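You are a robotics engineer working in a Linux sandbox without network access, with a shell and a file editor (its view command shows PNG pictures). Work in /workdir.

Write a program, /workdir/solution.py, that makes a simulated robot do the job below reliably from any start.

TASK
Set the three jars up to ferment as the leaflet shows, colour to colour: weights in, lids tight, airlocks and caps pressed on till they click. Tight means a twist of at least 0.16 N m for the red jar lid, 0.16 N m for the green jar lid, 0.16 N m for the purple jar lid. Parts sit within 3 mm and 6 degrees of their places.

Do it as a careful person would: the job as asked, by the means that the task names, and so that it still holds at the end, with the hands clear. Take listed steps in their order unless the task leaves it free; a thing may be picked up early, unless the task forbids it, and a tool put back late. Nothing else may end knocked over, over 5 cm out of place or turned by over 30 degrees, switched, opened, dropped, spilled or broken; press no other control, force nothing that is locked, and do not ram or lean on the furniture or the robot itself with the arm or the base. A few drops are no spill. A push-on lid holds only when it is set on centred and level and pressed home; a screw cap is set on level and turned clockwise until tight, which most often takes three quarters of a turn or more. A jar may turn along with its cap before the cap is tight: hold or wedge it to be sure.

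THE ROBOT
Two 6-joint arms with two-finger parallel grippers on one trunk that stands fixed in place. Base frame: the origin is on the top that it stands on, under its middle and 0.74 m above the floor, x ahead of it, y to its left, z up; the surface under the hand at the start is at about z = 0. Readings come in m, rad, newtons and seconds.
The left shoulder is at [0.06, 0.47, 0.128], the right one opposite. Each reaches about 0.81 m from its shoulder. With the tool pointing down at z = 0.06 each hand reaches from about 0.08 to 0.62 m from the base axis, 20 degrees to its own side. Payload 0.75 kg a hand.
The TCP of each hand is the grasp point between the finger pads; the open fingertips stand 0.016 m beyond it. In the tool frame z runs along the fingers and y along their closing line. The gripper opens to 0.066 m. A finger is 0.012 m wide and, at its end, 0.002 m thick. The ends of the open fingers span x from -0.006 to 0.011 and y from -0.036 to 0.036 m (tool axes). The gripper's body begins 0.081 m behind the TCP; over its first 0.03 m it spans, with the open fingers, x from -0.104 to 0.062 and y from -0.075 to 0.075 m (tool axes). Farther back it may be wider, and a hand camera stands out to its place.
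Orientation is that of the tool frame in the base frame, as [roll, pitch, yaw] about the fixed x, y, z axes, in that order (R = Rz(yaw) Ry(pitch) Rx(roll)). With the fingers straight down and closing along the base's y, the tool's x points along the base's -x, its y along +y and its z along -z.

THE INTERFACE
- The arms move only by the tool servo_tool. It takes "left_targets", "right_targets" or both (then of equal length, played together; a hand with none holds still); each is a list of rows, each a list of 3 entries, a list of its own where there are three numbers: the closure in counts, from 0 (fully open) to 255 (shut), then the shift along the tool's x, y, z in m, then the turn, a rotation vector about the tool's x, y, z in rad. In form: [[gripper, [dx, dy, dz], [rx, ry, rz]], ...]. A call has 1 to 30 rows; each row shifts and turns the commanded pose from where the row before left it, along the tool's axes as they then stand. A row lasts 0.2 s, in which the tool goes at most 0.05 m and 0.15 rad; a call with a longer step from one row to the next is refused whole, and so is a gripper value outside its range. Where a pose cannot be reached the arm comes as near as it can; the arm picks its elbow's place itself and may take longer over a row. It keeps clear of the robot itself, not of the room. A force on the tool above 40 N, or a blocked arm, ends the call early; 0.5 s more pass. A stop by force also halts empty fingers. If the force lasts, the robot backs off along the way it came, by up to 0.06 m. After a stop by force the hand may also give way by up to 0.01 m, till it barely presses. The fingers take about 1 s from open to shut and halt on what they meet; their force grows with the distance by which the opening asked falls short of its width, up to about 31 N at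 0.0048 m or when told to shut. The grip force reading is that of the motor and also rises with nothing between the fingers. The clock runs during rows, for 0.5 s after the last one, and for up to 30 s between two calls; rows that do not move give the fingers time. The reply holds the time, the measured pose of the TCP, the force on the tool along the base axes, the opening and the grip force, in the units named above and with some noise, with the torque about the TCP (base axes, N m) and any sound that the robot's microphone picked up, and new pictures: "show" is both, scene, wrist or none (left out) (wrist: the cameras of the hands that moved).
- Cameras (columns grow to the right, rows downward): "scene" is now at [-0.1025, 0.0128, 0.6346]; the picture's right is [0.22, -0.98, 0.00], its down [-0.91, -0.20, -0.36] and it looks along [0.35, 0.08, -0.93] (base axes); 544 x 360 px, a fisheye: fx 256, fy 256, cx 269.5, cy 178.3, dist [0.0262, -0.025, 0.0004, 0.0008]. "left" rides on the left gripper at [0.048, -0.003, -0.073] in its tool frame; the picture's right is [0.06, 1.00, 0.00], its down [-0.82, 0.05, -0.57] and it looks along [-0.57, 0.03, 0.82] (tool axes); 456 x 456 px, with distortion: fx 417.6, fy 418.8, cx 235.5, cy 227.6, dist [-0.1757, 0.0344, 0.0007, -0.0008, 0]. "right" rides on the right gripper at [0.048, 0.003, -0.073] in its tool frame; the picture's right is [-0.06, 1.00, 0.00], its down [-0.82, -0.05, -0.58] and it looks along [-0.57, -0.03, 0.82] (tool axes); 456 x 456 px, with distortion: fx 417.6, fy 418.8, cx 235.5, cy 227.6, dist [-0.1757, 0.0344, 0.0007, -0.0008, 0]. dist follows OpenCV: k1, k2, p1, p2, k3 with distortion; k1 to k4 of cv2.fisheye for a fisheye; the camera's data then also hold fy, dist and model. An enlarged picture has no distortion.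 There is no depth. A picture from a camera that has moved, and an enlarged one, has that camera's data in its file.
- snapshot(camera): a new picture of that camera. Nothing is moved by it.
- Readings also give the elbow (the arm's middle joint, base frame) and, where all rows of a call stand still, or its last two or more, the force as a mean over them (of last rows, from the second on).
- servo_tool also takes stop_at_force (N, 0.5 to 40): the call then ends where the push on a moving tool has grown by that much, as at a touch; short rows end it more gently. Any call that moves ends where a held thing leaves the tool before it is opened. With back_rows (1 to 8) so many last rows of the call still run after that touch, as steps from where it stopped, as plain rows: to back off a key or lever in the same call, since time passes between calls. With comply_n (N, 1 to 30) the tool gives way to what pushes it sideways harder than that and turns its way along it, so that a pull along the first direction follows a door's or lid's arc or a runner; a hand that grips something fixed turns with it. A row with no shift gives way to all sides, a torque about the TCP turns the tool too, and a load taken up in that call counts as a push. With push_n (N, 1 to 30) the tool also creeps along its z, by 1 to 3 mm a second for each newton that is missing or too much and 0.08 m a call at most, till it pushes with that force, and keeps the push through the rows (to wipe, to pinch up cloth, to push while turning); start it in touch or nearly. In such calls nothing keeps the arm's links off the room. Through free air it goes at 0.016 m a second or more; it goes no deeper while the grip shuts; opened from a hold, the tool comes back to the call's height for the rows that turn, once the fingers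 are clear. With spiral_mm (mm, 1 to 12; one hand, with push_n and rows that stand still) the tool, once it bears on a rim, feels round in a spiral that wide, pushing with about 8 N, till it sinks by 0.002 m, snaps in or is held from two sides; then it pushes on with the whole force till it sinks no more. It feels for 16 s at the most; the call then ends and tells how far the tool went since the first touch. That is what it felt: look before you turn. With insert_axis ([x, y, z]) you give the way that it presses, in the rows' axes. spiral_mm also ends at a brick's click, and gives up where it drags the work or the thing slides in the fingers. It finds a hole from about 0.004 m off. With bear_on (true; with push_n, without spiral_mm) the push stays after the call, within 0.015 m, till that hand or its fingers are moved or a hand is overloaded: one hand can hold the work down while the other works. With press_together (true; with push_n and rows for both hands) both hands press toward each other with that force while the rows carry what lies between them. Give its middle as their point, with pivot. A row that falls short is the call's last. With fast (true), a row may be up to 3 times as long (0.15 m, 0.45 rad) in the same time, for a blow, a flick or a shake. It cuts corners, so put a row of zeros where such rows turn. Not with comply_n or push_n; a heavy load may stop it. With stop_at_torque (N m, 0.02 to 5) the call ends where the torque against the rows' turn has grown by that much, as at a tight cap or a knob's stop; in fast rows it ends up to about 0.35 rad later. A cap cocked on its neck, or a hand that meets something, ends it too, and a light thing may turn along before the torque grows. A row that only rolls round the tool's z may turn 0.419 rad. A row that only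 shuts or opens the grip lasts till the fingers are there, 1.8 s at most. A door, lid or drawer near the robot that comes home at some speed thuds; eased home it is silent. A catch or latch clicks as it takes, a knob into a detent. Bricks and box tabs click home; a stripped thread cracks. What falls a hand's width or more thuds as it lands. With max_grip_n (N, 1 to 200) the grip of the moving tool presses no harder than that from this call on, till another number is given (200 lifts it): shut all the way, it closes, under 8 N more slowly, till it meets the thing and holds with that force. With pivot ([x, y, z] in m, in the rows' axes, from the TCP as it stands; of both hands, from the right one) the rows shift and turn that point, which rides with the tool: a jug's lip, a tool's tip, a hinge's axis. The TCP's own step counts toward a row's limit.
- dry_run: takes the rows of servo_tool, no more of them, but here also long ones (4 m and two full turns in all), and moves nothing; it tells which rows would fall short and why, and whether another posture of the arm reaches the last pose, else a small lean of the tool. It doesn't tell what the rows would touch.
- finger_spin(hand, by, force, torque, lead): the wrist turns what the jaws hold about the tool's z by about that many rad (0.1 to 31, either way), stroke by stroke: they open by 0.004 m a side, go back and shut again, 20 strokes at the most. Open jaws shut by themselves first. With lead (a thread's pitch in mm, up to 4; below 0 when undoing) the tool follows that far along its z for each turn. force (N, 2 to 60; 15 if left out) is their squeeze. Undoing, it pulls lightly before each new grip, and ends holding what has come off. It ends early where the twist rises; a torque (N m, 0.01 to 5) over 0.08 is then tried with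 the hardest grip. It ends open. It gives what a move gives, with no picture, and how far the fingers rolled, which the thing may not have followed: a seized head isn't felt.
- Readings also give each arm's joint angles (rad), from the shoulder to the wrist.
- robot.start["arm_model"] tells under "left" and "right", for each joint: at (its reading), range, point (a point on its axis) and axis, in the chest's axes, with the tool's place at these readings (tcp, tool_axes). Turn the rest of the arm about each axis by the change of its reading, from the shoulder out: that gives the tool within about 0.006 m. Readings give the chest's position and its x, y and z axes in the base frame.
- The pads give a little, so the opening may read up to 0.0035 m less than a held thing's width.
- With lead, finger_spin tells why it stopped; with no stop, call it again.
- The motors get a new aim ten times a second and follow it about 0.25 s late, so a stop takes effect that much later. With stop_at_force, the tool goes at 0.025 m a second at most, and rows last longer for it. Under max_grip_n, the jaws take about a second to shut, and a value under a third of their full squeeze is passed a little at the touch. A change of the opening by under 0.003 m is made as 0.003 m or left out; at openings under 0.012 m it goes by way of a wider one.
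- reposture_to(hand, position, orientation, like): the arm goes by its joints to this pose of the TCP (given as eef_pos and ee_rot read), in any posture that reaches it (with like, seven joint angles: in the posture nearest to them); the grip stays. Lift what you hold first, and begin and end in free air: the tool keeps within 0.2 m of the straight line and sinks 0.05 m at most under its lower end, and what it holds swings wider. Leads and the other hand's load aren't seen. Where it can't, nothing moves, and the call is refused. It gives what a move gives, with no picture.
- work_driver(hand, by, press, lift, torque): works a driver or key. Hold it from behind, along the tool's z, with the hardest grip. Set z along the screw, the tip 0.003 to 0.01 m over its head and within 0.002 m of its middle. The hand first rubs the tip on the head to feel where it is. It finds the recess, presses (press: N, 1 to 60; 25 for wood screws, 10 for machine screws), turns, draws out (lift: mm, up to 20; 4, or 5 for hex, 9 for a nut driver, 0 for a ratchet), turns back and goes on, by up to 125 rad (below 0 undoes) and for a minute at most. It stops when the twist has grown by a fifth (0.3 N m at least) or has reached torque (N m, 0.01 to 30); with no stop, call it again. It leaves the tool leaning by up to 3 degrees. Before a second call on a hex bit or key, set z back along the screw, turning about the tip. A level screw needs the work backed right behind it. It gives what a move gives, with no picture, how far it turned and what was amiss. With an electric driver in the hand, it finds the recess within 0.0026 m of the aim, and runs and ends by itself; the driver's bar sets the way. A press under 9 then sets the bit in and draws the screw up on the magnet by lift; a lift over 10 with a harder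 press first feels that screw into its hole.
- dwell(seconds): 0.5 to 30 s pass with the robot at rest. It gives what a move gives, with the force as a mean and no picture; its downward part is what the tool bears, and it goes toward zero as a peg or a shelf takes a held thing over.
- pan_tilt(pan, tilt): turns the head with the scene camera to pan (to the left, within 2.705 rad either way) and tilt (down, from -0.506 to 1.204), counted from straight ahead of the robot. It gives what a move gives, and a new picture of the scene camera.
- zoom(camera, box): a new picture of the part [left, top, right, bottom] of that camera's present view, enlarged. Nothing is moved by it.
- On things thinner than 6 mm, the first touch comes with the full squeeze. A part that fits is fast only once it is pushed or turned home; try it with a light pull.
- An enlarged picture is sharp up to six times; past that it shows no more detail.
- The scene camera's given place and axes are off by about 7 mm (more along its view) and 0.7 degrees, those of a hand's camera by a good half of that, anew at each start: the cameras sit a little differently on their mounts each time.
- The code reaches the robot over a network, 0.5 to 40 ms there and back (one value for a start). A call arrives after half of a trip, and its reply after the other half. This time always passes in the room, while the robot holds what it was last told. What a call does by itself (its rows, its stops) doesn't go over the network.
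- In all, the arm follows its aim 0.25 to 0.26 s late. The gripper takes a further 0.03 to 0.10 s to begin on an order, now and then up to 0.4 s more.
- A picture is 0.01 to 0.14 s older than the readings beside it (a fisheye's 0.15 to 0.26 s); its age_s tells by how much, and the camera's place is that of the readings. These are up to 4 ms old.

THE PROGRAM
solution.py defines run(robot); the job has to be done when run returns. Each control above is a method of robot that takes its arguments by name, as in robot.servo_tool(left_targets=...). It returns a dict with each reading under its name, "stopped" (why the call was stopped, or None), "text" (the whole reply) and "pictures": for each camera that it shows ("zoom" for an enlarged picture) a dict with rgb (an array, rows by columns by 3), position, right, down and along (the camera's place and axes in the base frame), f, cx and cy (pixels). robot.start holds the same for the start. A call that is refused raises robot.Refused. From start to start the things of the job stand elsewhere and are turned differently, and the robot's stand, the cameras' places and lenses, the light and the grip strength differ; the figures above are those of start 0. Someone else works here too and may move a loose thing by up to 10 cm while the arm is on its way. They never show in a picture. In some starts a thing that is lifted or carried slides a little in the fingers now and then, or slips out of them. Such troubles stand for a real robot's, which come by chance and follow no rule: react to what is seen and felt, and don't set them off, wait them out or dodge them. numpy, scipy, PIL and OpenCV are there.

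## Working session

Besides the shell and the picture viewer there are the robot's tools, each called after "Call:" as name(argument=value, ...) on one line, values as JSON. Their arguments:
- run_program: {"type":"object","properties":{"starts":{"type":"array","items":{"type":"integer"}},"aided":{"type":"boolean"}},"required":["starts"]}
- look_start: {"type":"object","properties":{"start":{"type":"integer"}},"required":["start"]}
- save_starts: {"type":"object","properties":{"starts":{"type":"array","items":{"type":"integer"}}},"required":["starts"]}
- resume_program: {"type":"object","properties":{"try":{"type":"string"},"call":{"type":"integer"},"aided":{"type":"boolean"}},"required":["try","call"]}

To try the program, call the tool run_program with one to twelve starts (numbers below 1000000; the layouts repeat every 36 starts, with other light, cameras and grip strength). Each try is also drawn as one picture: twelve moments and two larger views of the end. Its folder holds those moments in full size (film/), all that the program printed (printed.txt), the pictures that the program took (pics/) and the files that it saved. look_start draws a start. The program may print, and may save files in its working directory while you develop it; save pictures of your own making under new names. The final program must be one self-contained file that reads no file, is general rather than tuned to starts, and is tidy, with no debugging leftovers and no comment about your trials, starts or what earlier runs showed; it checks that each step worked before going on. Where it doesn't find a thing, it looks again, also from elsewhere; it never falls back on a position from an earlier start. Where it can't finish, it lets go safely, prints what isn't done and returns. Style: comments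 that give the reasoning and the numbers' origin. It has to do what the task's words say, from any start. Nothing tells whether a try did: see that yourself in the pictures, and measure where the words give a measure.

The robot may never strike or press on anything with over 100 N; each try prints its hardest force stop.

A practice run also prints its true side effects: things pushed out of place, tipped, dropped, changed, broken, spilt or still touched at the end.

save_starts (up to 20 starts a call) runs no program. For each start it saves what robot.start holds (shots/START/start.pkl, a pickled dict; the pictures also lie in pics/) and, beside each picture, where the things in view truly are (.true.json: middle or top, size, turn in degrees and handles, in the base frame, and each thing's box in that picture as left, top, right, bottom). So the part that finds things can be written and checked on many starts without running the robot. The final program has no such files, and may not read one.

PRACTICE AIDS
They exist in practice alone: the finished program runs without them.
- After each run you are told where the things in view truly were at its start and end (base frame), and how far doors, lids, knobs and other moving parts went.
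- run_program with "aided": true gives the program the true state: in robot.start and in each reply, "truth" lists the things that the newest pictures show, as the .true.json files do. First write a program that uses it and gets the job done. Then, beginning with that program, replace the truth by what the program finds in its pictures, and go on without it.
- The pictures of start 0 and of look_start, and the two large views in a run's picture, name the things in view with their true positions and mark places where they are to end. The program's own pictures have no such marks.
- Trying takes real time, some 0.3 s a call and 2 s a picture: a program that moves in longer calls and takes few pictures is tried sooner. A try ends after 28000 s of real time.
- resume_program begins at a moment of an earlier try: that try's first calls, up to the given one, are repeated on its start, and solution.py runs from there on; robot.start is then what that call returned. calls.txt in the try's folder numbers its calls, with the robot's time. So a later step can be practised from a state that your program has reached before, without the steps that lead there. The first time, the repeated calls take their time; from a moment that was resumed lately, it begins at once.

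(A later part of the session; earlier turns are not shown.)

```bash
cd /workdir && cat src/a_geometry.py src/b_view.py src/c_shapes.py
```

```text
import contextlib
import copy
import itertools
from collections import namedtuple

import cv2
import numpy as np
from scipy.spatial.transform import Rotation

MM = 0.001
DEG = np.pi / 180
AXES = EX, EY, EZ = np.eye(3)


class Trouble(Exception):
    """A step did not go as planned; the caller looks again and retries."""


class Stopped(Trouble):
    """A move ended early, on a force or because the part left the fingers."""


class Lost(Trouble):
    """A part is not where it was thought to be."""


# ---------------------------------------------------------------- geometry
# A pose is a 4 x 4 matrix. Lengths are in m and angles in rad. Turns, points and
# the kinematics also take whole stacks of angles or poses.

def unit(v):
    return v / (np.linalg.norm(v, axis=-1, keepdims=True) + 1e-12)


def frame(position=(0, 0, 0), axes=np.eye(3)):
    pose = np.eye(4)
    pose[:3, :3], pose[:3, 3] = axes, position
    return pose


def shift(x=0.0, y=0.0, z=0.0):
    return frame((x, y, z))


def rotation(vector):
    return cv2.Rodrigues(np.array(vector, float))[0]


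def rotvec(axes):
    return Rotation.from_matrix(axes[:3, :3]).as_rotvec()


def plane_turn(axis, toward, angle):
    pose = np.zeros(np.shape(angle) + (4, 4)) + np.eye(4)
    pose[..., axis, axis] = pose[..., toward, toward] = np.cos(angle)
    pose[..., toward, axis], pose[..., axis, toward] = np.sin(angle), -np.sin(angle)
    return pose


def turn_y(angle):
    return plane_turn(2, 0, angle)


def turn_z(angle):
    return plane_turn(0, 1, angle)


def inverse(pose):
    return frame(-pose[:3, 3] @ pose[:3, :3], pose[:3, :3].T)


def apply(pose, points):
    origin = pose[:3, 3] if pose.ndim == 2 else pose[..., None, :3, 3]
    return np.asarray(points) @ pose[..., :3, :3].swapaxes(-1, -2) + origin


def nudged(pose, step):
    """The pose shifted by step[:3] and turned about its own origin by step[3:]."""
    return frame(pose[:3, 3] + step[:3], rotation(step[3:]) @ pose[:3, :3])


def difference(goal, pose):
    """The step with which nudged() takes pose to goal."""
    return np.r_[goal[:3, 3] - pose[:3, 3], rotvec(goal[:3, :3] @ pose[:3, :3].T)]


def angle_between(a, b):
    return np.arccos(np.clip(unit(a) @ unit(b), -1, 1))


def grid(*axes):
    return np.stack(np.meshgrid(*axes, indexing='ij'), -1).reshape(-1, len(axes))


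def solve(residuals, x, mean, spread, scale, rounds=4):
    """Gauss-Newton with Cauchy weights (scale: the size of a fair residual) and
    a Gaussian prior. Returns the estimate and its covariance."""
    x = np.array(x, float)
    for _ in range(rounds):
        r = residuals(x)
        J = np.stack([(residuals(x + d) - r) * 1e3 for d in np.diag(spread) * 1e-3], 1)
        weighted = J.T / (scale ** 2 + r ** 2)
        cover = np.linalg.inv(weighted @ J + np.eye(len(x)))
        x -= spread * (cover @ (weighted @ r + (x - mean) / spread))
    return x, cover * np.outer(spread, spread)


# -------------------------------------------------------------- kinematics
# Waist, shoulder, elbow, forearm roll, wrist pitch and wrist roll. The link
# lengths and the joints' ranges (less a margin) are those of the arm model.

SHOULDER = {'left': np.array([0.06, 0.47, 0.128]), 'right': np.array([0.06, -0.47, 0.128])}
UPPER_ARM, ELBOW_OFFSET, FOREARM, HAND = 0.30585, 0.19595, 0.3, 0.1997
JOINT_LOW = np.array([-2.9, -1.5, 0.42, -2.88, 0.25, -2.88])
JOINT_HIGH = np.array([2.9, 1.15, 2.95, 2.88, 2.13, 2.88])


def chain(side, q):
    """The tool's pose, and for each joint a point on its axis and the axis."""
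    q = np.moveaxis(q, -1, 0)
    waist = turn_z(q[0])
    elbow = SHOULDER[side] + (waist @ turn_y(q[1] + ELBOW_OFFSET))[..., :3, 2] * UPPER_ARM
    fore = waist @ turn_y(q[1] + q[2])
    wrist = elbow + fore[..., :3, 2] * FOREARM
    rolled = fore @ turn_z(q[3])
    tool = rolled @ turn_y(q[4]) @ turn_z(q[5])
    tool[..., :3, 3] = wrist + tool[..., :3, 2] * HAND
    shoulder = np.broadcast_to(SHOULDER[side], elbow.shape)
    axes = [link[..., :3, k] for link, k in ((waist, 2), (waist, 1), (waist, 1), (fore, 2), (rolled, 1), (tool, 2))]
    return tool, np.stack([shoulder, shoulder, elbow, wrist, wrist, wrist], -2), np.stack(axes, -2)


def forward(side, q):
    return chain(side, q)[0]


def jacobian(side, q):
    tool, points, axes = chain(side, q)
    return np.vstack([np.cross(axes, tool[:3, 3] - points).T, axes.T])


def backward(side, tool):
    """Joint angles for a tool pose (elbow up, wrist bent down); nan if it is out of reach."""
    x, y, z = np.moveaxis(tool[..., :3, 3] - tool[..., :3, 2] * HAND - SHOULDER[side], -1, 0)
    waist, out = np.arctan2(y, x), np.hypot(x, y)
    far = np.hypot(out, z)
    far = np.where((far > 0.05) & (far < UPPER_ARM + FOREARM), far, np.nan)
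    upper = np.arctan2(out, z) - np.arccos((UPPER_ARM ** 2 + far ** 2 - FOREARM ** 2) / (2 * UPPER_ARM * far))
    fore = np.arctan2(out - UPPER_ARM * np.sin(upper), z - UPPER_ARM * np.cos(upper))
    W = (turn_z(waist) @ turn_y(fore)).swapaxes(-1, -2) @ tool
    return np.stack([waist, upper - ELBOW_OFFSET, fore - upper + ELBOW_OFFSET, np.arctan2(W[..., 1, 2], W[..., 0, 2]),
                     np.arccos(np.clip(W[..., 2, 2], -1, 1)), np.arctan2(W[..., 2, 1], -W[..., 2, 0])], -1)


def weight_torque(side, q, load=0.0):
    """Torque of the links' weight (rough masses) and of a load at each joint."""
    tool, points, axes = chain(side, q)
    shoulder, elbow, wrist = np.moveaxis(points[..., 1:4, :], -2, 0)
    torque = np.zeros(np.shape(q))
    for mass, centre, joints in ((0.8, 0.3 * shoulder + 0.7 * elbow, 2), (0.7, (elbow + wrist) / 2, 3),
                                 (0.9, wrist + 0.085 * tool[..., :3, 2], 6), (load, tool[..., :3, 3], 6)):
        lever = centre[..., None, :] - points
        torque[..., :joints] += 9.81 * mass * (axes[..., 1] * lever[..., 0] - axes[..., 0] * lever[..., 1])[..., :joints]
    return torque


def read_pose(reply, side):
    return frame(reply[side + '_eef_pos'], Rotation.from_euler('xyz', reply[side + '_ee_rot']).as_matrix())


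def read_joints(reply, side):
    """The joint readings, sharpened by the pose reading, which has more digits."""
    q = np.array(reply[side + '_joint angles'])[[0, 1, 3, 4, 5, 6]]
    if side == 'left':
        q = q * [-1, 1, 1, -1, 1, -1]
    weights = np.array([10, 10, 10, 1, 1, 1])
    J = jacobian(side, q) * weights[:, None]
    error = difference(read_pose(reply, side), forward(side, q)) * weights
    return q + np.linalg.solve(J.T @ J + 0.5 * np.eye(6), J.T @ error)


# ---------------------------------------------------------------- pictures

class View:
    """A picture, balanced so that the white table reads (1, 1, 1), with its camera."""

    def __init__(self, picture, balance=True):
        u, _, vt = np.linalg.svd(np.array([picture['right'], picture['down'], picture['along']], float).T)
        self.pose = frame(picture['position'], u @ vt)
        self.focal = np.array([picture['f'], picture.get('fy', picture['f'])], float)
        self.centre = np.array([picture['cx'], picture['cy']], float)
        self.model, self.dist = picture.get('model'), picture.get('dist')
        rgb = np.asarray(picture['rgb'], np.float32)
        self.rgb = balanced(rgb) if balance else rgb
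        self.size = np.array(rgb.shape[1::-1])
        self.hidden = np.zeros(rgb.shape[:2], np.float32)
        self.channels = {}

    @property
    def eye(self):
        return self.pose[:3, 3]

    def lens(self, ray):
        """OpenCV's two lens models, from camera axes to pixels."""
        depth = np.maximum(ray[..., 2], 1e-4)
        x, y, k = ray[..., 0] / depth, ray[..., 1] / depth, self.dist
        if self.model == 'fisheye':
            r = np.hypot(x, y) + 1e-12
            t = np.arctan(r)
            s = t * (1 + k[0] * t ** 2 + k[1] * t ** 4 + k[2] * t ** 6 + k[3] * t ** 8) / r
            x, y = x * s, y * s
        elif self.model:
            m = np.minimum(x * x + y * y, 1.5)
            s = 1 + m * (k[0] + m * (k[1] + m * k[4]))
            x, y = (x * s + 2 * k[2] * x * y + k[3] * (m + 2 * x * x),
                    y * s + k[2] * (m + 2 * y * y) + 2 * k[3] * x * y)
        return np.stack([x, y], -1) * self.focal + self.centre

    def project(self, points):
        return self.lens((np.asarray(points) - self.eye) @ self.pose[:3, :3])

    def shows(self, pixels):
        inside = ((pixels > 3) & (pixels < self.size - 4)).all(-1)
        return inside & (sample(self.hidden, pixels) < 0.01)

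    def channel(self, name):
        if name not in self.channels:
            self.channels[name] = colourness(self.rgb, name).astype(np.float32)
        return self.channels[name]


def balanced(raw):
    """Takes the colour cast from the brighter, nearly grey pixels. Where the table
    is overexposed, the fingers serve instead, which are a little redder than it,
    and a clipped channel is taken to be as bright as the brightest."""
    pixels = raw[::4, ::4].reshape(-1, 3) + 1
    top = pixels.max(1)
    grey = np.ptp(pixels, axis=1) < 0.25 * top
    table = grey & (top >= np.percentile(top, 45))
    if not table.any():
        return raw / np.float32(200)
    usable, tint = table & (top < 250), np.float32(1)
    if usable.mean() < 0.08 and (grey & (top < 120)).mean() > 0.05:
        usable, tint = grey & (top < 120), np.float32([1.035, 1, 0.985])
    cast = np.median(pixels[usable] / pixels[usable, 1:2], 0) / tint if usable.any() else np.float32(1)
    rgb = raw / cast
    rgb = np.where(raw >= 252, rgb.max(2, keepdims=True), rgb)
    return rgb / (np.median(rgb[::4, ::4].reshape(-1, 3)[table]) + 1)


def colourness(rgb, name):
    """How much each pixel has of a colour, whatever the brightness: 0 for grey."""
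    r, g, b = rgb[..., 0], rgb[..., 1], rgb[..., 2]
    top = np.maximum(np.maximum(r, g), b)
    if name == 'dark':
        return -np.log(top + 0.25)
    if name == 'rack':
        return np.clip(np.max([colourness(rgb, n) for n in ('wood', 'red', 'green', 'purple')], 0), 0, 0.3)
    if name == 'glass':
        return (g - r - 3 * np.maximum(g - b - 0.05, 0) - np.maximum(b - g - 0.01, 0)) / (top + 0.08)
    if name == 'pickles':
        return (g - b - 2 * np.maximum(r - g, 0)) / (top + 0.08)
    if name == 'beets':
        return ((r + b) / 2 - g - np.maximum(np.abs(r - b) - 0.12 * top, 0)) / (top + 0.08)
    if name == 'wood':
        return 2 * np.minimum(r - g, g - b) / (top + 0.08)
    if name == 'red':
        return (np.minimum(r - g, r - b) - np.maximum(g - b, 0)) / (top + 0.08)
    if name == 'green':
        return np.minimum(g - r, g - b) / (top + 0.08)
    return np.minimum(b - g, 2 * (r - g)) / (top + 0.08)


def sample(image, pixels):
    """Bilinear samples; remap takes at most 32767 rows, hence the padded block."""
    flat = pixels.reshape(-1, 2)
    block = np.zeros((len(flat) // 256 + 1, 256, 2), np.float32)
    block.reshape(-1, 2)[:len(flat)] = flat
    values = cv2.remap(image, block, None, cv2.INTER_LINEAR, borderMode=cv2.BORDER_REPLICATE)
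    return values.reshape((-1,) + image.shape[2:])[:len(flat)].reshape(pixels.shape[:-1] + image.shape[2:])


def table_map(tiles):
    """Joins enlarged pictures of one camera into the picture that the camera
    would take if it looked straight down: a map of the table, 0.8 mm a pixel."""
    eye, step = np.array(tiles[0]['position']), 0.8 * MM
    x, y = np.arange(0.84, -0.06, -step), np.arange(0.76, -0.76, -step)
    total, weight = np.zeros((len(x), len(y), 3), np.float32), np.full((len(x), len(y)), 1e-6, np.float32)
    for tile in (View(t, balance=False) for t in tiles):
        K = np.array([[tile.focal[0], 0, tile.centre[0]], [0, tile.focal[1], tile.centre[1]], [0, 0, 1]])
        H = K @ tile.pose[:3, :3].T @ np.array([[0, -step, x[0] - eye[0]], [-step, 0, y[0] - eye[1]], [0, 0, -eye[2]]])
        rim = np.minimum(*[np.minimum(k, n - 1 - k) for k, n in zip(np.indices(tile.size[::-1]), tile.size[::-1])])
        part, share = [cv2.warpPerspective(a, H, (len(y), len(x)), flags=cv2.INTER_LINEAR | cv2.WARP_INVERSE_MAP)
                       for a in (tile.rgb, rim.astype(np.float32) ** 2)]
        total += part * share[..., None]
        weight += share
    view = View(dict(rgb=total / weight[..., None], position=eye, right=-EY, down=-EX, along=-EZ, f=eye[2] / step,
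                     cx=(y[0] - eye[1]) / step, cy=(x[0] - eye[0]) / step))
    view.hidden = (weight < 4).astype(np.float32)
    return view


# ------------------------------------------------------------------ shapes
# Each shape tells which edges a camera sees of it: rows of point, tangent,
# outward normal and whether the edge is part of the outline.

CIRCLE = np.array([turn_z(angle * DEG)[:3, 0] for angle in range(0, 360, 9)])


def edge_rows(points, tangents, normals, outline):
    rows = np.empty((len(points), 10))
    rows[:, :3], rows[:, 3:6], rows[:, 6:9], rows[:, 9] = points, tangents, normals, outline
    return rows


def faint(edges):
    """Edges that show, but not as the outline of a colour."""
    return edges * (np.arange(10) < 9)


def ring(radius, height):
    return edge_rows((CIRCLE * radius + np.outer(height, EZ)) * MM, np.cross(EZ, CIRCLE), CIRCLE, False)


class Box:
    def __init__(self, low, high, rounding=0):
        self.low, self.high, self.rounding = np.array(low) * MM, np.array(high) * MM, rounding * MM

    def distance(self, points):
        d = np.maximum(self.low - points, points - self.high)
        return np.linalg.norm(np.maximum(d, 0), axis=-1) + np.minimum(d.max(-1), 0)

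    def skin(self, step=12 * MM):
        points = grid(*[np.linspace(a, b, int((b - a) / step) + 2) for a, b in zip(self.low, self.high)])
        return points[self.distance(points) > -1e-6]

    def edges(self, eye):
        rows, faces = [], (eye < self.low, eye > self.high)
        ends = self.low + self.rounding, self.high - self.rounding
        for a, i, j in itertools.product(range(3), (0, 1), (0, 1)):
            b, c = (a + 1) % 3, (a + 2) % 3
            rim = faces[i][b] != faces[j][c]
            if rim or (faces[i][b] and not self.rounding):
                points = np.tile(ends[i] * AXES[b] + ends[j] * AXES[c], (int(4 + 150 * (self.high - self.low)[a]), 1))
                points[:, a] = np.linspace(self.low[a] + 6 * MM, self.high[a] - 6 * MM, len(points))
                normal = unit((2 * i - 1) * AXES[b] + (2 * j - 1) * AXES[c])
                # A rounded edge shows where the line of sight grazes it.
                graze = unit(np.cross(AXES[a], eye - points[0]))
                rows.append(edge_rows(points + self.rounding * np.sign(graze @ normal) * graze, AXES[a], normal, rim))
        return np.vstack(rows)


class Lathe:
    """A round shape about z, from its (radius, height) profile in mm, bottom to top."""

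    def __init__(self, *profile):
        self.profile = np.array([(0, profile[0][1]), *profile, (0, profile[-1][1])]) * MM
        self.steps = np.diff(self.profile, axis=0)
        self.normals = unit(self.steps[:, ::-1] * [1, -1])

    def radius(self, z):
        return np.interp(z, self.profile[1:-1, 1], self.profile[1:-1, 0], left=0, right=0)

    def distance(self, points):
        flat = np.stack([np.hypot(points[..., 0], points[..., 1]), points[..., 2]], -1)
        offset = flat[..., None, :] - self.profile[:-1]
        share = np.clip((offset * self.steps).sum(-1) / (self.steps ** 2).sum(-1), 0, 1)
        d = np.linalg.norm(offset - share[..., None] * self.steps, axis=-1).min(-1)
        return np.where(flat[..., 0] < self.radius(flat[..., 1]), -d, d)

    def skin(self):
        return np.vstack([CIRCLE[::5] * r + EZ * z for r, z in self.profile[1:-1]])

    def edges(self, eye):
        rows, profile, normals, out = [], self.profile, self.normals, CIRCLE
        faces = normals[:, :1] * (out @ eye - profile[:-1, :1]) + normals[:, 1:] * (eye[2] - profile[:-1, 1:]) > 0
        for i in range(1, len(profile) - 1):
            (r, z), normal = profile[i], unit(normals[i - 1] + normals[i])
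            convex = normals[i - 1] @ self.steps[i] < 0
            seen = faces[i - 1] | faces[i] if convex else faces[i - 1] & faces[i]
            seen &= np.arange(40) % (1 if r > 10 * MM else 2) == 0
            rows.append(edge_rows(out * r + EZ * z, np.cross(EZ, out), out * normal[0] + EZ * normal[1],
                                  faces[i - 1] != faces[i])[seen])
        for start, step, normal in zip(profile, self.steps, normals):
            if abs(normal[0]) < 0.1:
                continue
            # Where the line of sight grazes this band of the surface.
            cosine = (start[0] - normal[1] * (eye[2] - start[1]) / normal[0]) / (np.hypot(*eye[:2]) + 1e-9)
            count = int(np.linalg.norm(step) / (2.5 * MM))
            if abs(cosine) < 1 and count:
                band = start + step * (np.arange(count)[:, None] + 0.5) / count
                for a in np.arctan2(eye[1], eye[0]) + np.arccos(cosine) * np.array([1, -1]):
                    plane = np.array([[np.cos(a), np.sin(a), 0], EZ])
                    rows.append(edge_rows(band @ plane, unit(step) @ plane, normal @ plane, True))
        rows = np.vstack(rows)
        # An edge with more of the shape behind it is no part of the outline.
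        rows[:, 9] *= ~self.hides(rows[:, :3] + 1.2 * MM * rows[:, 6:9], 2 * rows[:, :3] - eye)
        return rows[~self.hides(rows[:, :3] + 0.4 * MM * rows[:, 6:9], eye)]

    def hides(self, points, eye):
        sight = points[:, None] + unit(eye - points)[:, None] * np.arange(1, 70, 1.5)[:, None] * MM
        return (np.hypot(sight[..., 0], sight[..., 1]) < self.radius(sight[..., 2])).any(1)


def placed(edges, pose):
    return np.c_[apply(pose, edges[:, :3]), edges[:, 3:6] @ pose[:3, :3].T, edges[:, 6:9] @ pose[:3, :3].T, edges[:, 9]]


def across(view, edges):
    """The edges' pixels and the outward direction across them in the picture."""
    pixels = view.project(edges[:, :3])
    normals = unit(view.project(edges[:, :3] + 1e-4 * edges[:, 3:6]) - pixels)[:, ::-1] * [1, -1]
    outward = view.project(edges[:, :3] + 1e-4 * edges[:, 6:9]) - pixels
    return pixels, normals * np.where((outward * normals).sum(1) < 0, -1, 1)[:, None]


def match_edges(view, edges, reach, channel=None):
    """Seeks each edge within reach pixels across it: as a drop of the named
    channel on the way out, or else as any step of colour. Returns the pixels
    found, the directions of the search and the steps' heights (0: none)."""
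    pixels, normals = across(view, edges)
    offsets = np.arange(-reach - 1.5, reach + 1.51, 0.5)
    lines = pixels[:, None] + normals[:, None] * offsets[:, None]
    strips = lines[:, :, None] + (normals[:, ::-1] * [1, -1])[:, None, None] * np.array([[-1], [0], [1]])
    profile = sample(view.channel(channel) if channel else view.rgb, strips).mean(2)
    steps = profile[:, :-4] - profile[:, 4:]
    if not channel:
        steps = np.linalg.norm(steps, axis=-1)
    peak = steps[:, 1:-1].argmax(1) + 1
    before, height, after = (steps[np.arange(len(peak)), peak + k] for k in (-1, 0, 1))
    clear = (height >= before) & (height >= after)
    offset = offsets[peak + 2] + clear * 0.25 * (before - after) / np.minimum(before - 2 * height + after, -1e-9)
    found = pixels + normals * offset[:, None]
    return found, normals, height * (clear & view.shows(found) & view.shows(pixels))
```

```bash
cd /workdir && cat src/d_arm.py src/e_world.py
```

```text
# ---------------------------------------------------------------- the arms

FULL_OPENING = 0.066
# Spread of the errors of an arm's readings: offsets of the joints, their sag
# per N m, the place of the arm's foot and of the tool, and then the place and
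# turn of the camera on its mount.
ARM_SPREAD = np.r_[np.array([1.2, 0.8, 0.8, 3.5, 2, 1.6]) * DEG, np.array([0.06, 0.18, 0.25, 0.35]) * DEG,
                   np.array([16, 10, 4, 1.2, 1.2, 1.4]) * MM]
MOUNT_SPREAD = np.r_[np.array([3, 3, 4.5]) * MM, np.full(3, 0.35 * DEG)]
# A joint stops short of its command by its friction (rad), which grows with its
# load, and it sags under that load (both in rad per N m).
FRICTION = np.array([3.3, 10, 3.5, 2.5, 5, 3.2]) * 1e-3
LOAD_FRICTION = np.array([0, 1.6, 1.5, 4, 2, 0]) * 1e-3
SAG = np.array([0, 3.2, 1.7, 11, 6, 0]) * 1e-3
# How far a joint gives way to a push on the tool, in rad per N m.
GIVE = np.array([23, 3.8, 4.4, 13, 27, 60]) * 1e-3
# Plans keep to the joints' ranges; the moves themselves may use this much of the margin.
SLACK = 0.07


def counts(opening):
    return int(np.clip(round(255 * (1 - opening / FULL_OPENING)), 0, 255))


class Arm:
    """One arm. Joint angles are those of the readings; poses are true ones."""

    def __init__(self, robot, side):
        self.robot, self.side = robot, side
        self.error, self.mount = np.zeros(len(ARM_SPREAD)), np.zeros(6)
        self.learnt_lag = np.zeros((2, 6))
        self.grip, self.load = 0, 0.0
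        self.held, self.hold, self.in_hand, self.sounds = None, None, None, ''
        self.note(robot.start)
        self.lose_command()

    def note(self, reply):
        self.reply, self.q, self.opening = reply, read_joints(reply, self.side), reply[self.side + '_width']
        self.torque = reply[self.side + '_wrist_torque'][2]
        self.sounds += ''.join(line for line in reply['text'].splitlines() if line.startswith('heard'))
        return reply

    def call(self, control, **arguments):
        try:
            return self.note(getattr(self.robot, control)(**arguments))
        except self.robot.Refused as refusal:
            raise Trouble(f'{control} was refused: {refusal}') from refusal

    def offsets(self, q, error):
        return error[:6] + np.r_[0, error[6:10], 0] * weight_torque(self.side, q, self.load)

    def pose(self, q=None, error=None):
        q, error = self.q if q is None else q, self.error if error is None else error
        return shift(*error[10:13]) @ forward(self.side, q + self.offsets(q, error)) @ shift(*error[13:])

    def reach(self, poses, slack=0.0):
        """Joint angles for each pose; nan where they would leave their ranges by more than slack."""
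        q = backward(self.side, shift(*-self.error[10:13]) @ poses @ shift(*-self.error[13:]))
        q = q - self.offsets(q, self.error)
        return np.where(((q >= JOINT_LOW - slack) & (q <= JOINT_HIGH + slack)).all(-1, keepdims=True), q, np.nan)

    def joints_for(self, pose, slack=SLACK):
        q = self.reach(pose, slack)
        if np.isnan(q).any():
            raise Trouble(f'the {self.side} arm cannot reach that far')
        return q

    def lag(self, q, way):
        """Command less reading at which joints that move this way (-1, 0, 1) stop."""
        learnt = self.learnt_lag[0] * (1 - way) / 2 + self.learnt_lag[1] * (1 + way) / 2
        torque = weight_torque(self.side, q, self.load)
        return (FRICTION + LOAD_FRICTION * np.abs(torque)) * way - SAG * torque + learnt

    def send(self, commands, **options):
        """Plays joint commands as rows of servo_tool."""
        rows, at = [], forward(self.side, self.command)
        for q in commands:
            goal = forward(self.side, q)
            step = difference(goal, at)
            parts = int(max(np.linalg.norm(step[:3]) / 0.048, np.linalg.norm(step[3:]) / 0.145)) + 1
            for pose in [nudged(at, step * k / parts) for k in range(1, parts + 1)]:
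                row, at = inverse(at) @ pose, pose
                rows.append([self.grip, row[:3, 3].tolist(), rotvec(row).tolist()])
        self.command = commands[-1]
        for batch in np.array_split(np.arange(len(rows)), (len(rows) + 29) // 30):
            self.call('servo_tool', **{self.side + '_targets': [rows[i] for i in batch]}, **options)
            if self.reply['stopped'] or 'push_n' in options:
                self.lose_command()
            if self.reply['stopped']:
                raise Stopped(f'the {self.side} arm was stopped: {self.reply["stopped"]}')

    def lose_command(self):
        """A stop, or a call that feels its own way, leaves the command near where the arm stands."""
        self.command, self.anchored = self.q + self.lag(self.q, np.zeros(6)), False

    def follow(self, path, pace=0.025, spin=0.12, learn=True, bias=None, **options):
        """Goes through a list of joint angles, at most pace m and spin rad a row and
        easing in and out, with each joint's command ahead of it by that joint's lag.
        With bias, the lag is taken to be that way throughout."""
        self.anchor()
        path = np.array([self.q, *path])
        poses = forward(self.side, path)
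        steps = np.array([difference(b, a) for a, b in zip(poses, poses[1:])])
        cost = np.max([np.linalg.norm(steps[:, :3], axis=1) / pace, np.linalg.norm(steps[:, 3:], axis=1) / spin,
                       np.abs(np.diff(path, axis=0)).max(1) / 0.16], 0)
        along = np.r_[0, np.cumsum(cost + 1e-6)]
        ease = min(0.3, along[-1] / 3)
        marks = np.r_[0, np.linspace(ease, along[-1] - ease, int(along[-1] - 2 * ease) + 2), along[-1]]
        if np.abs(path[-1] - path[0]).max() < 0.015 and along[-1] < 1:
            marks = along[[0, -1]]
        points = np.array([np.interp(marks, along, joint) for joint in path.T]).T
        way, rest, commands = np.zeros(6), points[0], []
        for q in points[1:]:
            moves = np.abs(q - rest) > 0.0007
            way, rest = np.where(moves, np.sign(q - rest), way), np.where(moves, q, rest)
            commands.append(q + self.lag(q, way if bias is None else bias))
        self.send(commands, **options)
        if learn and bias is None:
            self.learn_lag(path[-1], way)

    def learn_lag(self, goal, way):
        """A joint that ended off its goal shows by how much its lag was misjudged. One
        that is far off was held back, and the robot may have dropped the rest of the command."""
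        if np.abs(goal - self.q).max() > 0.045:
            self.lose_command()
        elif self.anchored:
            miss = np.clip(goal - self.q, -0.012, 0.012) * np.abs(way)
            self.learnt_lag = np.clip(self.learnt_lag + 0.7 * miss * np.array([way < 0, way > 0]), -0.02, 0.02)

    def line(self, goal, start=None):
        """Joint angles along the straight line to a pose, or None if it leaves the reach."""
        start = self.pose() if start is None else start
        step = difference(goal, start)
        parts = int(max(np.linalg.norm(step[:3]) / 0.012, np.linalg.norm(step[3:]) / 0.1)) + 1
        path = self.reach(np.array([nudged(start, step * k / parts) for k in range(1, parts + 1)]), SLACK)
        return None if np.isnan(path).any() or np.abs(np.diff(path, axis=0)).max(initial=0) > 1 else path

    def glide(self, goal, pace=0.01, **options):
        path = self.line(goal)
        if path is None:
            raise Trouble(f'the {self.side} arm cannot reach that far')
        self.follow(path, pace, **options)

    def settle(self, goal, across=0.6 * MM, height=1.2 * MM):
        """Repeats a small move until the readings say that the tool is there. A joint
        that has to turn back may jump, so a wider miss is taken each time."""
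        for wider in (1, 1, 1.3, 1.7, 2.2, 3):
            miss = difference(goal, self.pose()) / wider
            if np.hypot(*miss[:2]) < across and abs(miss[2]) < height and np.linalg.norm(miss[3:]) < 0.6 * DEG:
                break
            self.glide(goal)

    def downward(self, q, lever):
        """The joints' torques for a push of 1 N straight down, at a point that far
        from the tool's, and the way in which each of them is then urged."""
        torque = jacobian(self.side, q).T @ np.r_[-EZ, np.cross(EZ, lever)]
        return torque, np.clip(torque / 0.05, -1, 1)

    def bear_down(self, tool, point, force):
        """Stays at a pose and pushes straight down at a point. Each joint is told to go
        on by what it gives under that push, so the soft arm neither leans nor drifts."""
        q = self.joints_for(tool)
        torque, way = self.downward(q, point - tool[:3, 3])
        command = q + self.lag(q, way) + GIVE * torque * force
        self.send([(self.command + command) / 2, command, command])

    def ease(self):
        self.send(list(np.linspace(self.command, self.q + self.lag(self.q, np.zeros(6)), 4)[1:]))

    def anchor(self):
        """Rows are relative, so a command that is not known exactly is set anew by a small
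        absolute move. Where the robot refuses that, the guess serves until the next move."""
        if not self.anchored:
            q = self.q + self.lag(self.q, np.zeros(6))
            pose = forward(self.side, q)
            with contextlib.suppress(Trouble):
                self.call('reposture_to', hand=self.side, position=pose[:3, 3].tolist(),
                          orientation=Rotation.from_matrix(pose[:3, :3]).as_euler('xyz').tolist())
                self.command, self.anchored = q, True

    def set_grip(self, opening, **options):
        self.grip = counts(opening)
        self.send([self.command], **options)

    def view(self):
        """The hand camera's picture, with its true pose and the fingers masked out.
        It comes after a row at rest, since a picture is older than its readings."""
        self.send([self.command], show='wrist')
        reply = self.reply
        view = View(reply['pictures'][self.side])
        view.q, view.opening = read_joints(reply, self.side), reply[self.side + '_width']
        view.given_mount = inverse(read_pose(reply, self.side)) @ view.pose
        self.locate(view)
        return view

    def locate(self, view):
        view.pose = view.mount = nudged(view.given_mount, self.mount)
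        view.hidden = finger_mask(view)
        view.pose = self.pose(view.q) @ view.mount


# The outline of a finger as the hand's camera sees it (tool axes, mm, y counted
# from the pad): the tip's edge, the outer edge and the inner edge.
FINGER_OUTLINE = np.array([[(8, 0, 16), (-1.8, 0, 16)], [(8.26, 1, 16), (15.15, 17.7, -20)],
                           [(-1.8, 0, 16), (-20.2, 5.06, -35)]]) * MM


def finger_edges(opening):
    rows = []
    for (a, b), (low, high, count), normal in zip(FINGER_OUTLINE, ((0.2, 0.8, 6), (0.06, 1, 14), (0.05, 1, 16)),
                                                  ((0, -1, 0), (0.5, 0.5, 1), (0, -1, 0))):
        points = a + (b - a) * np.linspace(low, high, count)[:, None] + EY * opening / 2
        rows.append(edge_rows(points, unit(b - a), normal, True))
    rows = np.vstack(rows)
    return np.vstack([rows, rows * ([1, -1, 1] * 3 + [1])])


def finger_mask(view):
    """The pixels that the fingers cover; the view's pose is in the tool's frame."""
    mask = np.zeros(view.size[::-1], np.uint8)
    outer, inner = (a + (b - a) * np.linspace(0, 1.25, 12)[:, None] for a, b in FINGER_OUTLINE[1:])
    for sign in (1, -1):
        pixels = view.project((np.vstack([outer[::-1], inner]) + EY * view.opening / 2) * [1, sign, 1])
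        far = view.centre[0] + 900 * sign
        pixels = np.vstack([pixels, (pixels[-1, 0], 900), (far, 900), (far, pixels[0, 1])])
        cv2.fillPoly(mask, [np.round(pixels).astype(np.int32)], 1)
    return cv2.dilate(mask, np.ones((7, 7))).astype(np.float32)


# --------------------------------------------------------------- the things
# Sizes in mm. A part's frame is the one in which it ends: z up, origin under its middle.

COLOURS = ('red', 'green', 'purple')
RACK_BODY = Box((-43.7, -150, 0), (43.7, 150, 38))
POCKET_Y = {'red': 0.105, 'green': 0.0, 'purple': -0.105}
LEAFLET_LEAN = 28 * DEG


class Kind:
    """solids: what must not be bumped into. look: the piece that shows in its
    colour. spot: a point that is sure to show in that colour."""

    def __init__(self, name, solids, look=None, spot=(0, 0, 0)):
        self.name, self.solids, self.look, self.spot = name, solids, look or solids[0], np.array(spot) * MM
        self.skin = np.vstack([solid.skin() for solid in solids])
        self.middle = (self.skin.min(0) + self.skin.max(0)) / 2
        self.extent = np.linalg.norm(self.skin - self.middle, axis=1).max()

    def edges(self, eye):
        rows = self.look.edges(eye)
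        if self is AIRLOCK:
            # The cone hides the bell, and has no colour itself when seen through the body.
            body = AIRLOCK_BODY.edges(eye)
            behind = np.vstack([AIRLOCK_BELL.edges(eye), faint(body[body[:, 9] > 0]), AIRLOCK_RINGS,
                                FILL_LINE[FILL_LINE[:, 6:9] @ eye > 0]])
            rows = np.vstack([rows[~AIRLOCK_BODY.hides(rows[:, :3], eye)],
                              behind[~self.look.hides(behind[:, :3] + 0.5 * MM * EZ, eye)]])
        if self is JAR:
            rows = np.vstack([rows, faint(JAR_BODY.edges(eye)), JAR_RIM])
        return rows


RACK = Kind('rack', [RACK_BODY, Box((-13, -176, 0), (13, 176, 7))], spot=(-37, 0, 38))
BLOCK = Kind('block', [Box((-29, -97, 0), (29, 97, 22))], spot=(0, 35, 22))
LEAFLET = Kind('leaflet', [Box((-3, -212, 0), (90, 212, 300))])
# Of a jar, the vegetables show in colour; the glass has only faint edges.
JAR_BODY = Box((-28, -28, 0), (28, 28, 85.5), 6.4)
JAR_RIM = ring(22.4, 109.7)
JAR = Kind('jar', [JAR_BODY, Lathe((24, 85), (24, 110))], Box((-25.2, -25.2, 5), (25.2, 25.2, 83), 5.2), (0, 0, 35))
WEIGHT = Kind('weight', [Lathe((17, 0), (19, 2), (19, 8), (17, 10), (7, 10), (7, 22), (5.6, 24))], spot=(0, 0, 14))
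LID = Kind('lid', [Lathe((27.6, 0), (27.4, 15), (10, 15), (10, 20))], spot=(-20, 0, 15))
# An airlock shows its stem, collar, neck and cone, and a bell inside its clear body.
AIRLOCK_STEM = Lathe((2, 0), (4, 2.5), (4, 9), (8.6, 9), (8.6, 14), (6.1, 14), (6.1, 26.3), (13.8, 33.4))
AIRLOCK_BODY = Lathe((13.8, 33.6), (15.8, 35.5), (15.8, 58), (15.8, 79.4), (14.5, 80.7))
AIRLOCK_BELL = Lathe((9.1, 39.2), (9.1, 65.4), (6.7, 67.9))
AIRLOCK_RINGS, FILL_LINE = np.vstack([ring(13.8, 33.4)[::2], ring(14.5, 80.7)[::2]]), ring(15.9, 53.25 + np.arange(40) % 2)
AIRLOCK = Kind('airlock', [AIRLOCK_STEM, AIRLOCK_BODY], spot=(0, 0, 17))
CAP = Kind('cap', [Lathe((18.9, 0), (18.9, 10.5), (15.9, 14))], spot=(0, 0, 14))
# In the leaflet's order.
KINDS = (JAR, WEIGHT, LID, AIRLOCK, CAP)
# The robot's own standing parts: the head's leaning pole and the arms' feet, the
# latter with the margin inside which the robot holds its hands back.
POLE = Kind('pole', [Lathe((45, 0), (45, 30), (35, 30), (35, 700))])
FOOT = Kind('foot', [Lathe((125, 0), (125, 88), (84, 88), (84, 172))])


class Thing:
    def __init__(self, kind, colour=None, pose=None):
        self.kind, self.colour, self.pose = kind, colour, pose
        # fast: felt or heard to be home. done: also seen there.
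        self.fast, self.done, self.score = False, False, 1.0
        # Where it was last seen on the table, the holds that have been tried there,
        # how often it was moved aside and, for a lid, how far it is screwed on.
        self.home, self.tried, self.detours, self.turned = None, [], 0, 0.0
        self.channel = {JAR: {'green': 'pickles', 'purple': 'beets'}.get(colour, colour), WEIGHT: 'glass'}.get(kind, colour)

    def __str__(self):
        return f'weight for the {self.colour} jar' if self.kind is WEIGHT else f'{self.colour} {self.kind.name}'

    @property
    def middle(self):
        return apply(self.pose, self.kind.middle)


def finger_points():
    """Points on a finger in the tool's axes, y counted from the pad. It widens from its tip."""
    z = np.r_[np.arange(16, -25, -5), -34, -45, -56, -68]
    back, front = np.interp(-z, [-16, 35, 70], [-4, -21, -26]), np.interp(-z, [-16, 20, 70], [10, 17, 22])
    inner, outer = np.interp(-z, [0, 35], [0, 4]), np.interp(-z, [-16, 20, 80], [2.5, 18.5, 42])
    return np.vstack([np.c_[x, y, z] for x in (back, (back + front) / 2, front) for y in (inner, outer)]) * MM


FINGER = finger_points()
# The gripper's body: the fingers' rail, the camera, the bracket opposite to it, the motor.
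HAND_BODY = np.vstack([box.skin(0.02) for box in (
    Box((-28, -75, -112), (28, 75, -81)), Box((28, -20, -105), (63, 20, -62)),
    Box((-104, -23, -135), (-28, 23, -81)), Box((-35, -40, -175), (35, 40, -112)))])


def fingers(tools, opening):
    """Points on both fingers for each of the tool's poses."""
    finger = FINGER + np.reshape(opening, (-1, 1, 1)) / 2 * EY
    return apply(tools, np.concatenate([finger, finger * [1, -1, 1]], 1))


class World:
    def __init__(self):
        self.rack, self.block, self.leaflet = Thing(RACK, 'rack'), Thing(BLOCK, 'wood'), Thing(LEAFLET)
        self.table = np.array([(-0.03, -0.66), (0.7, 0.66)])
        self.parts = [Thing(kind, colour) for kind in KINDS for colour in COLOURS]
        self.fixed = [self.rack, self.block, self.leaflet, Thing(POLE, pose=turn_y(-9 * DEG)),
                      *(Thing(FOOT, pose=shift(*s[:2])) for s in SHOULDER.values())]

    def part(self, kind, colour):
        return next(p for p in self.parts if p.kind is kind and p.colour == colour)

    def distance(self, points, skip=(), limit=0.09):
        """From each point to the nearest thing (the table aside), up to the limit."""
        result = np.full(points.shape[:-1], limit)
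        for thing in self.fixed + self.parts:
            if thing.pose is not None and thing not in skip:
                offset = points - thing.middle
                near = np.einsum('...i,...i', offset, offset) < (thing.kind.extent + limit) ** 2
                local = apply(inverse(thing.pose), points[near])
                result[near] = np.min([result[near], *(solid.distance(local) for solid in thing.kind.solids)], 0)
        return result

    def clearance(self, arm, joints, opening, carried=None, skip=(), table=0.0):
        """The least room (up to 0.045 m) round the arm, its hand and the points that it
        carries, for each set of joint angles. Fingers and load count the table as
        lying that much lower, since they have to work right on it."""
        joints = np.array(joints)
        tools, pivots = arm.pose(joints), chain(arm.side, joints)[1] + arm.error[10:13]
        forearm = np.linspace(pivots[:, 2], pivots[:, 3] + 0.02 * tools[:, :3, 2], 10, axis=1)
        clouds = [(fingers(tools, opening), 0, table), (apply(tools, HAND_BODY), 3 * MM, 0), (forearm, 0.042, 0)]
        if carried is not None:
            clouds.append((apply(tools, carried), 0, table))
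        return np.min([np.minimum(self.distance(points, skip, 0.045 + radius), points[..., 2] + lower).min(1) - radius
                       for points, radius, lower in clouds], 0)
```

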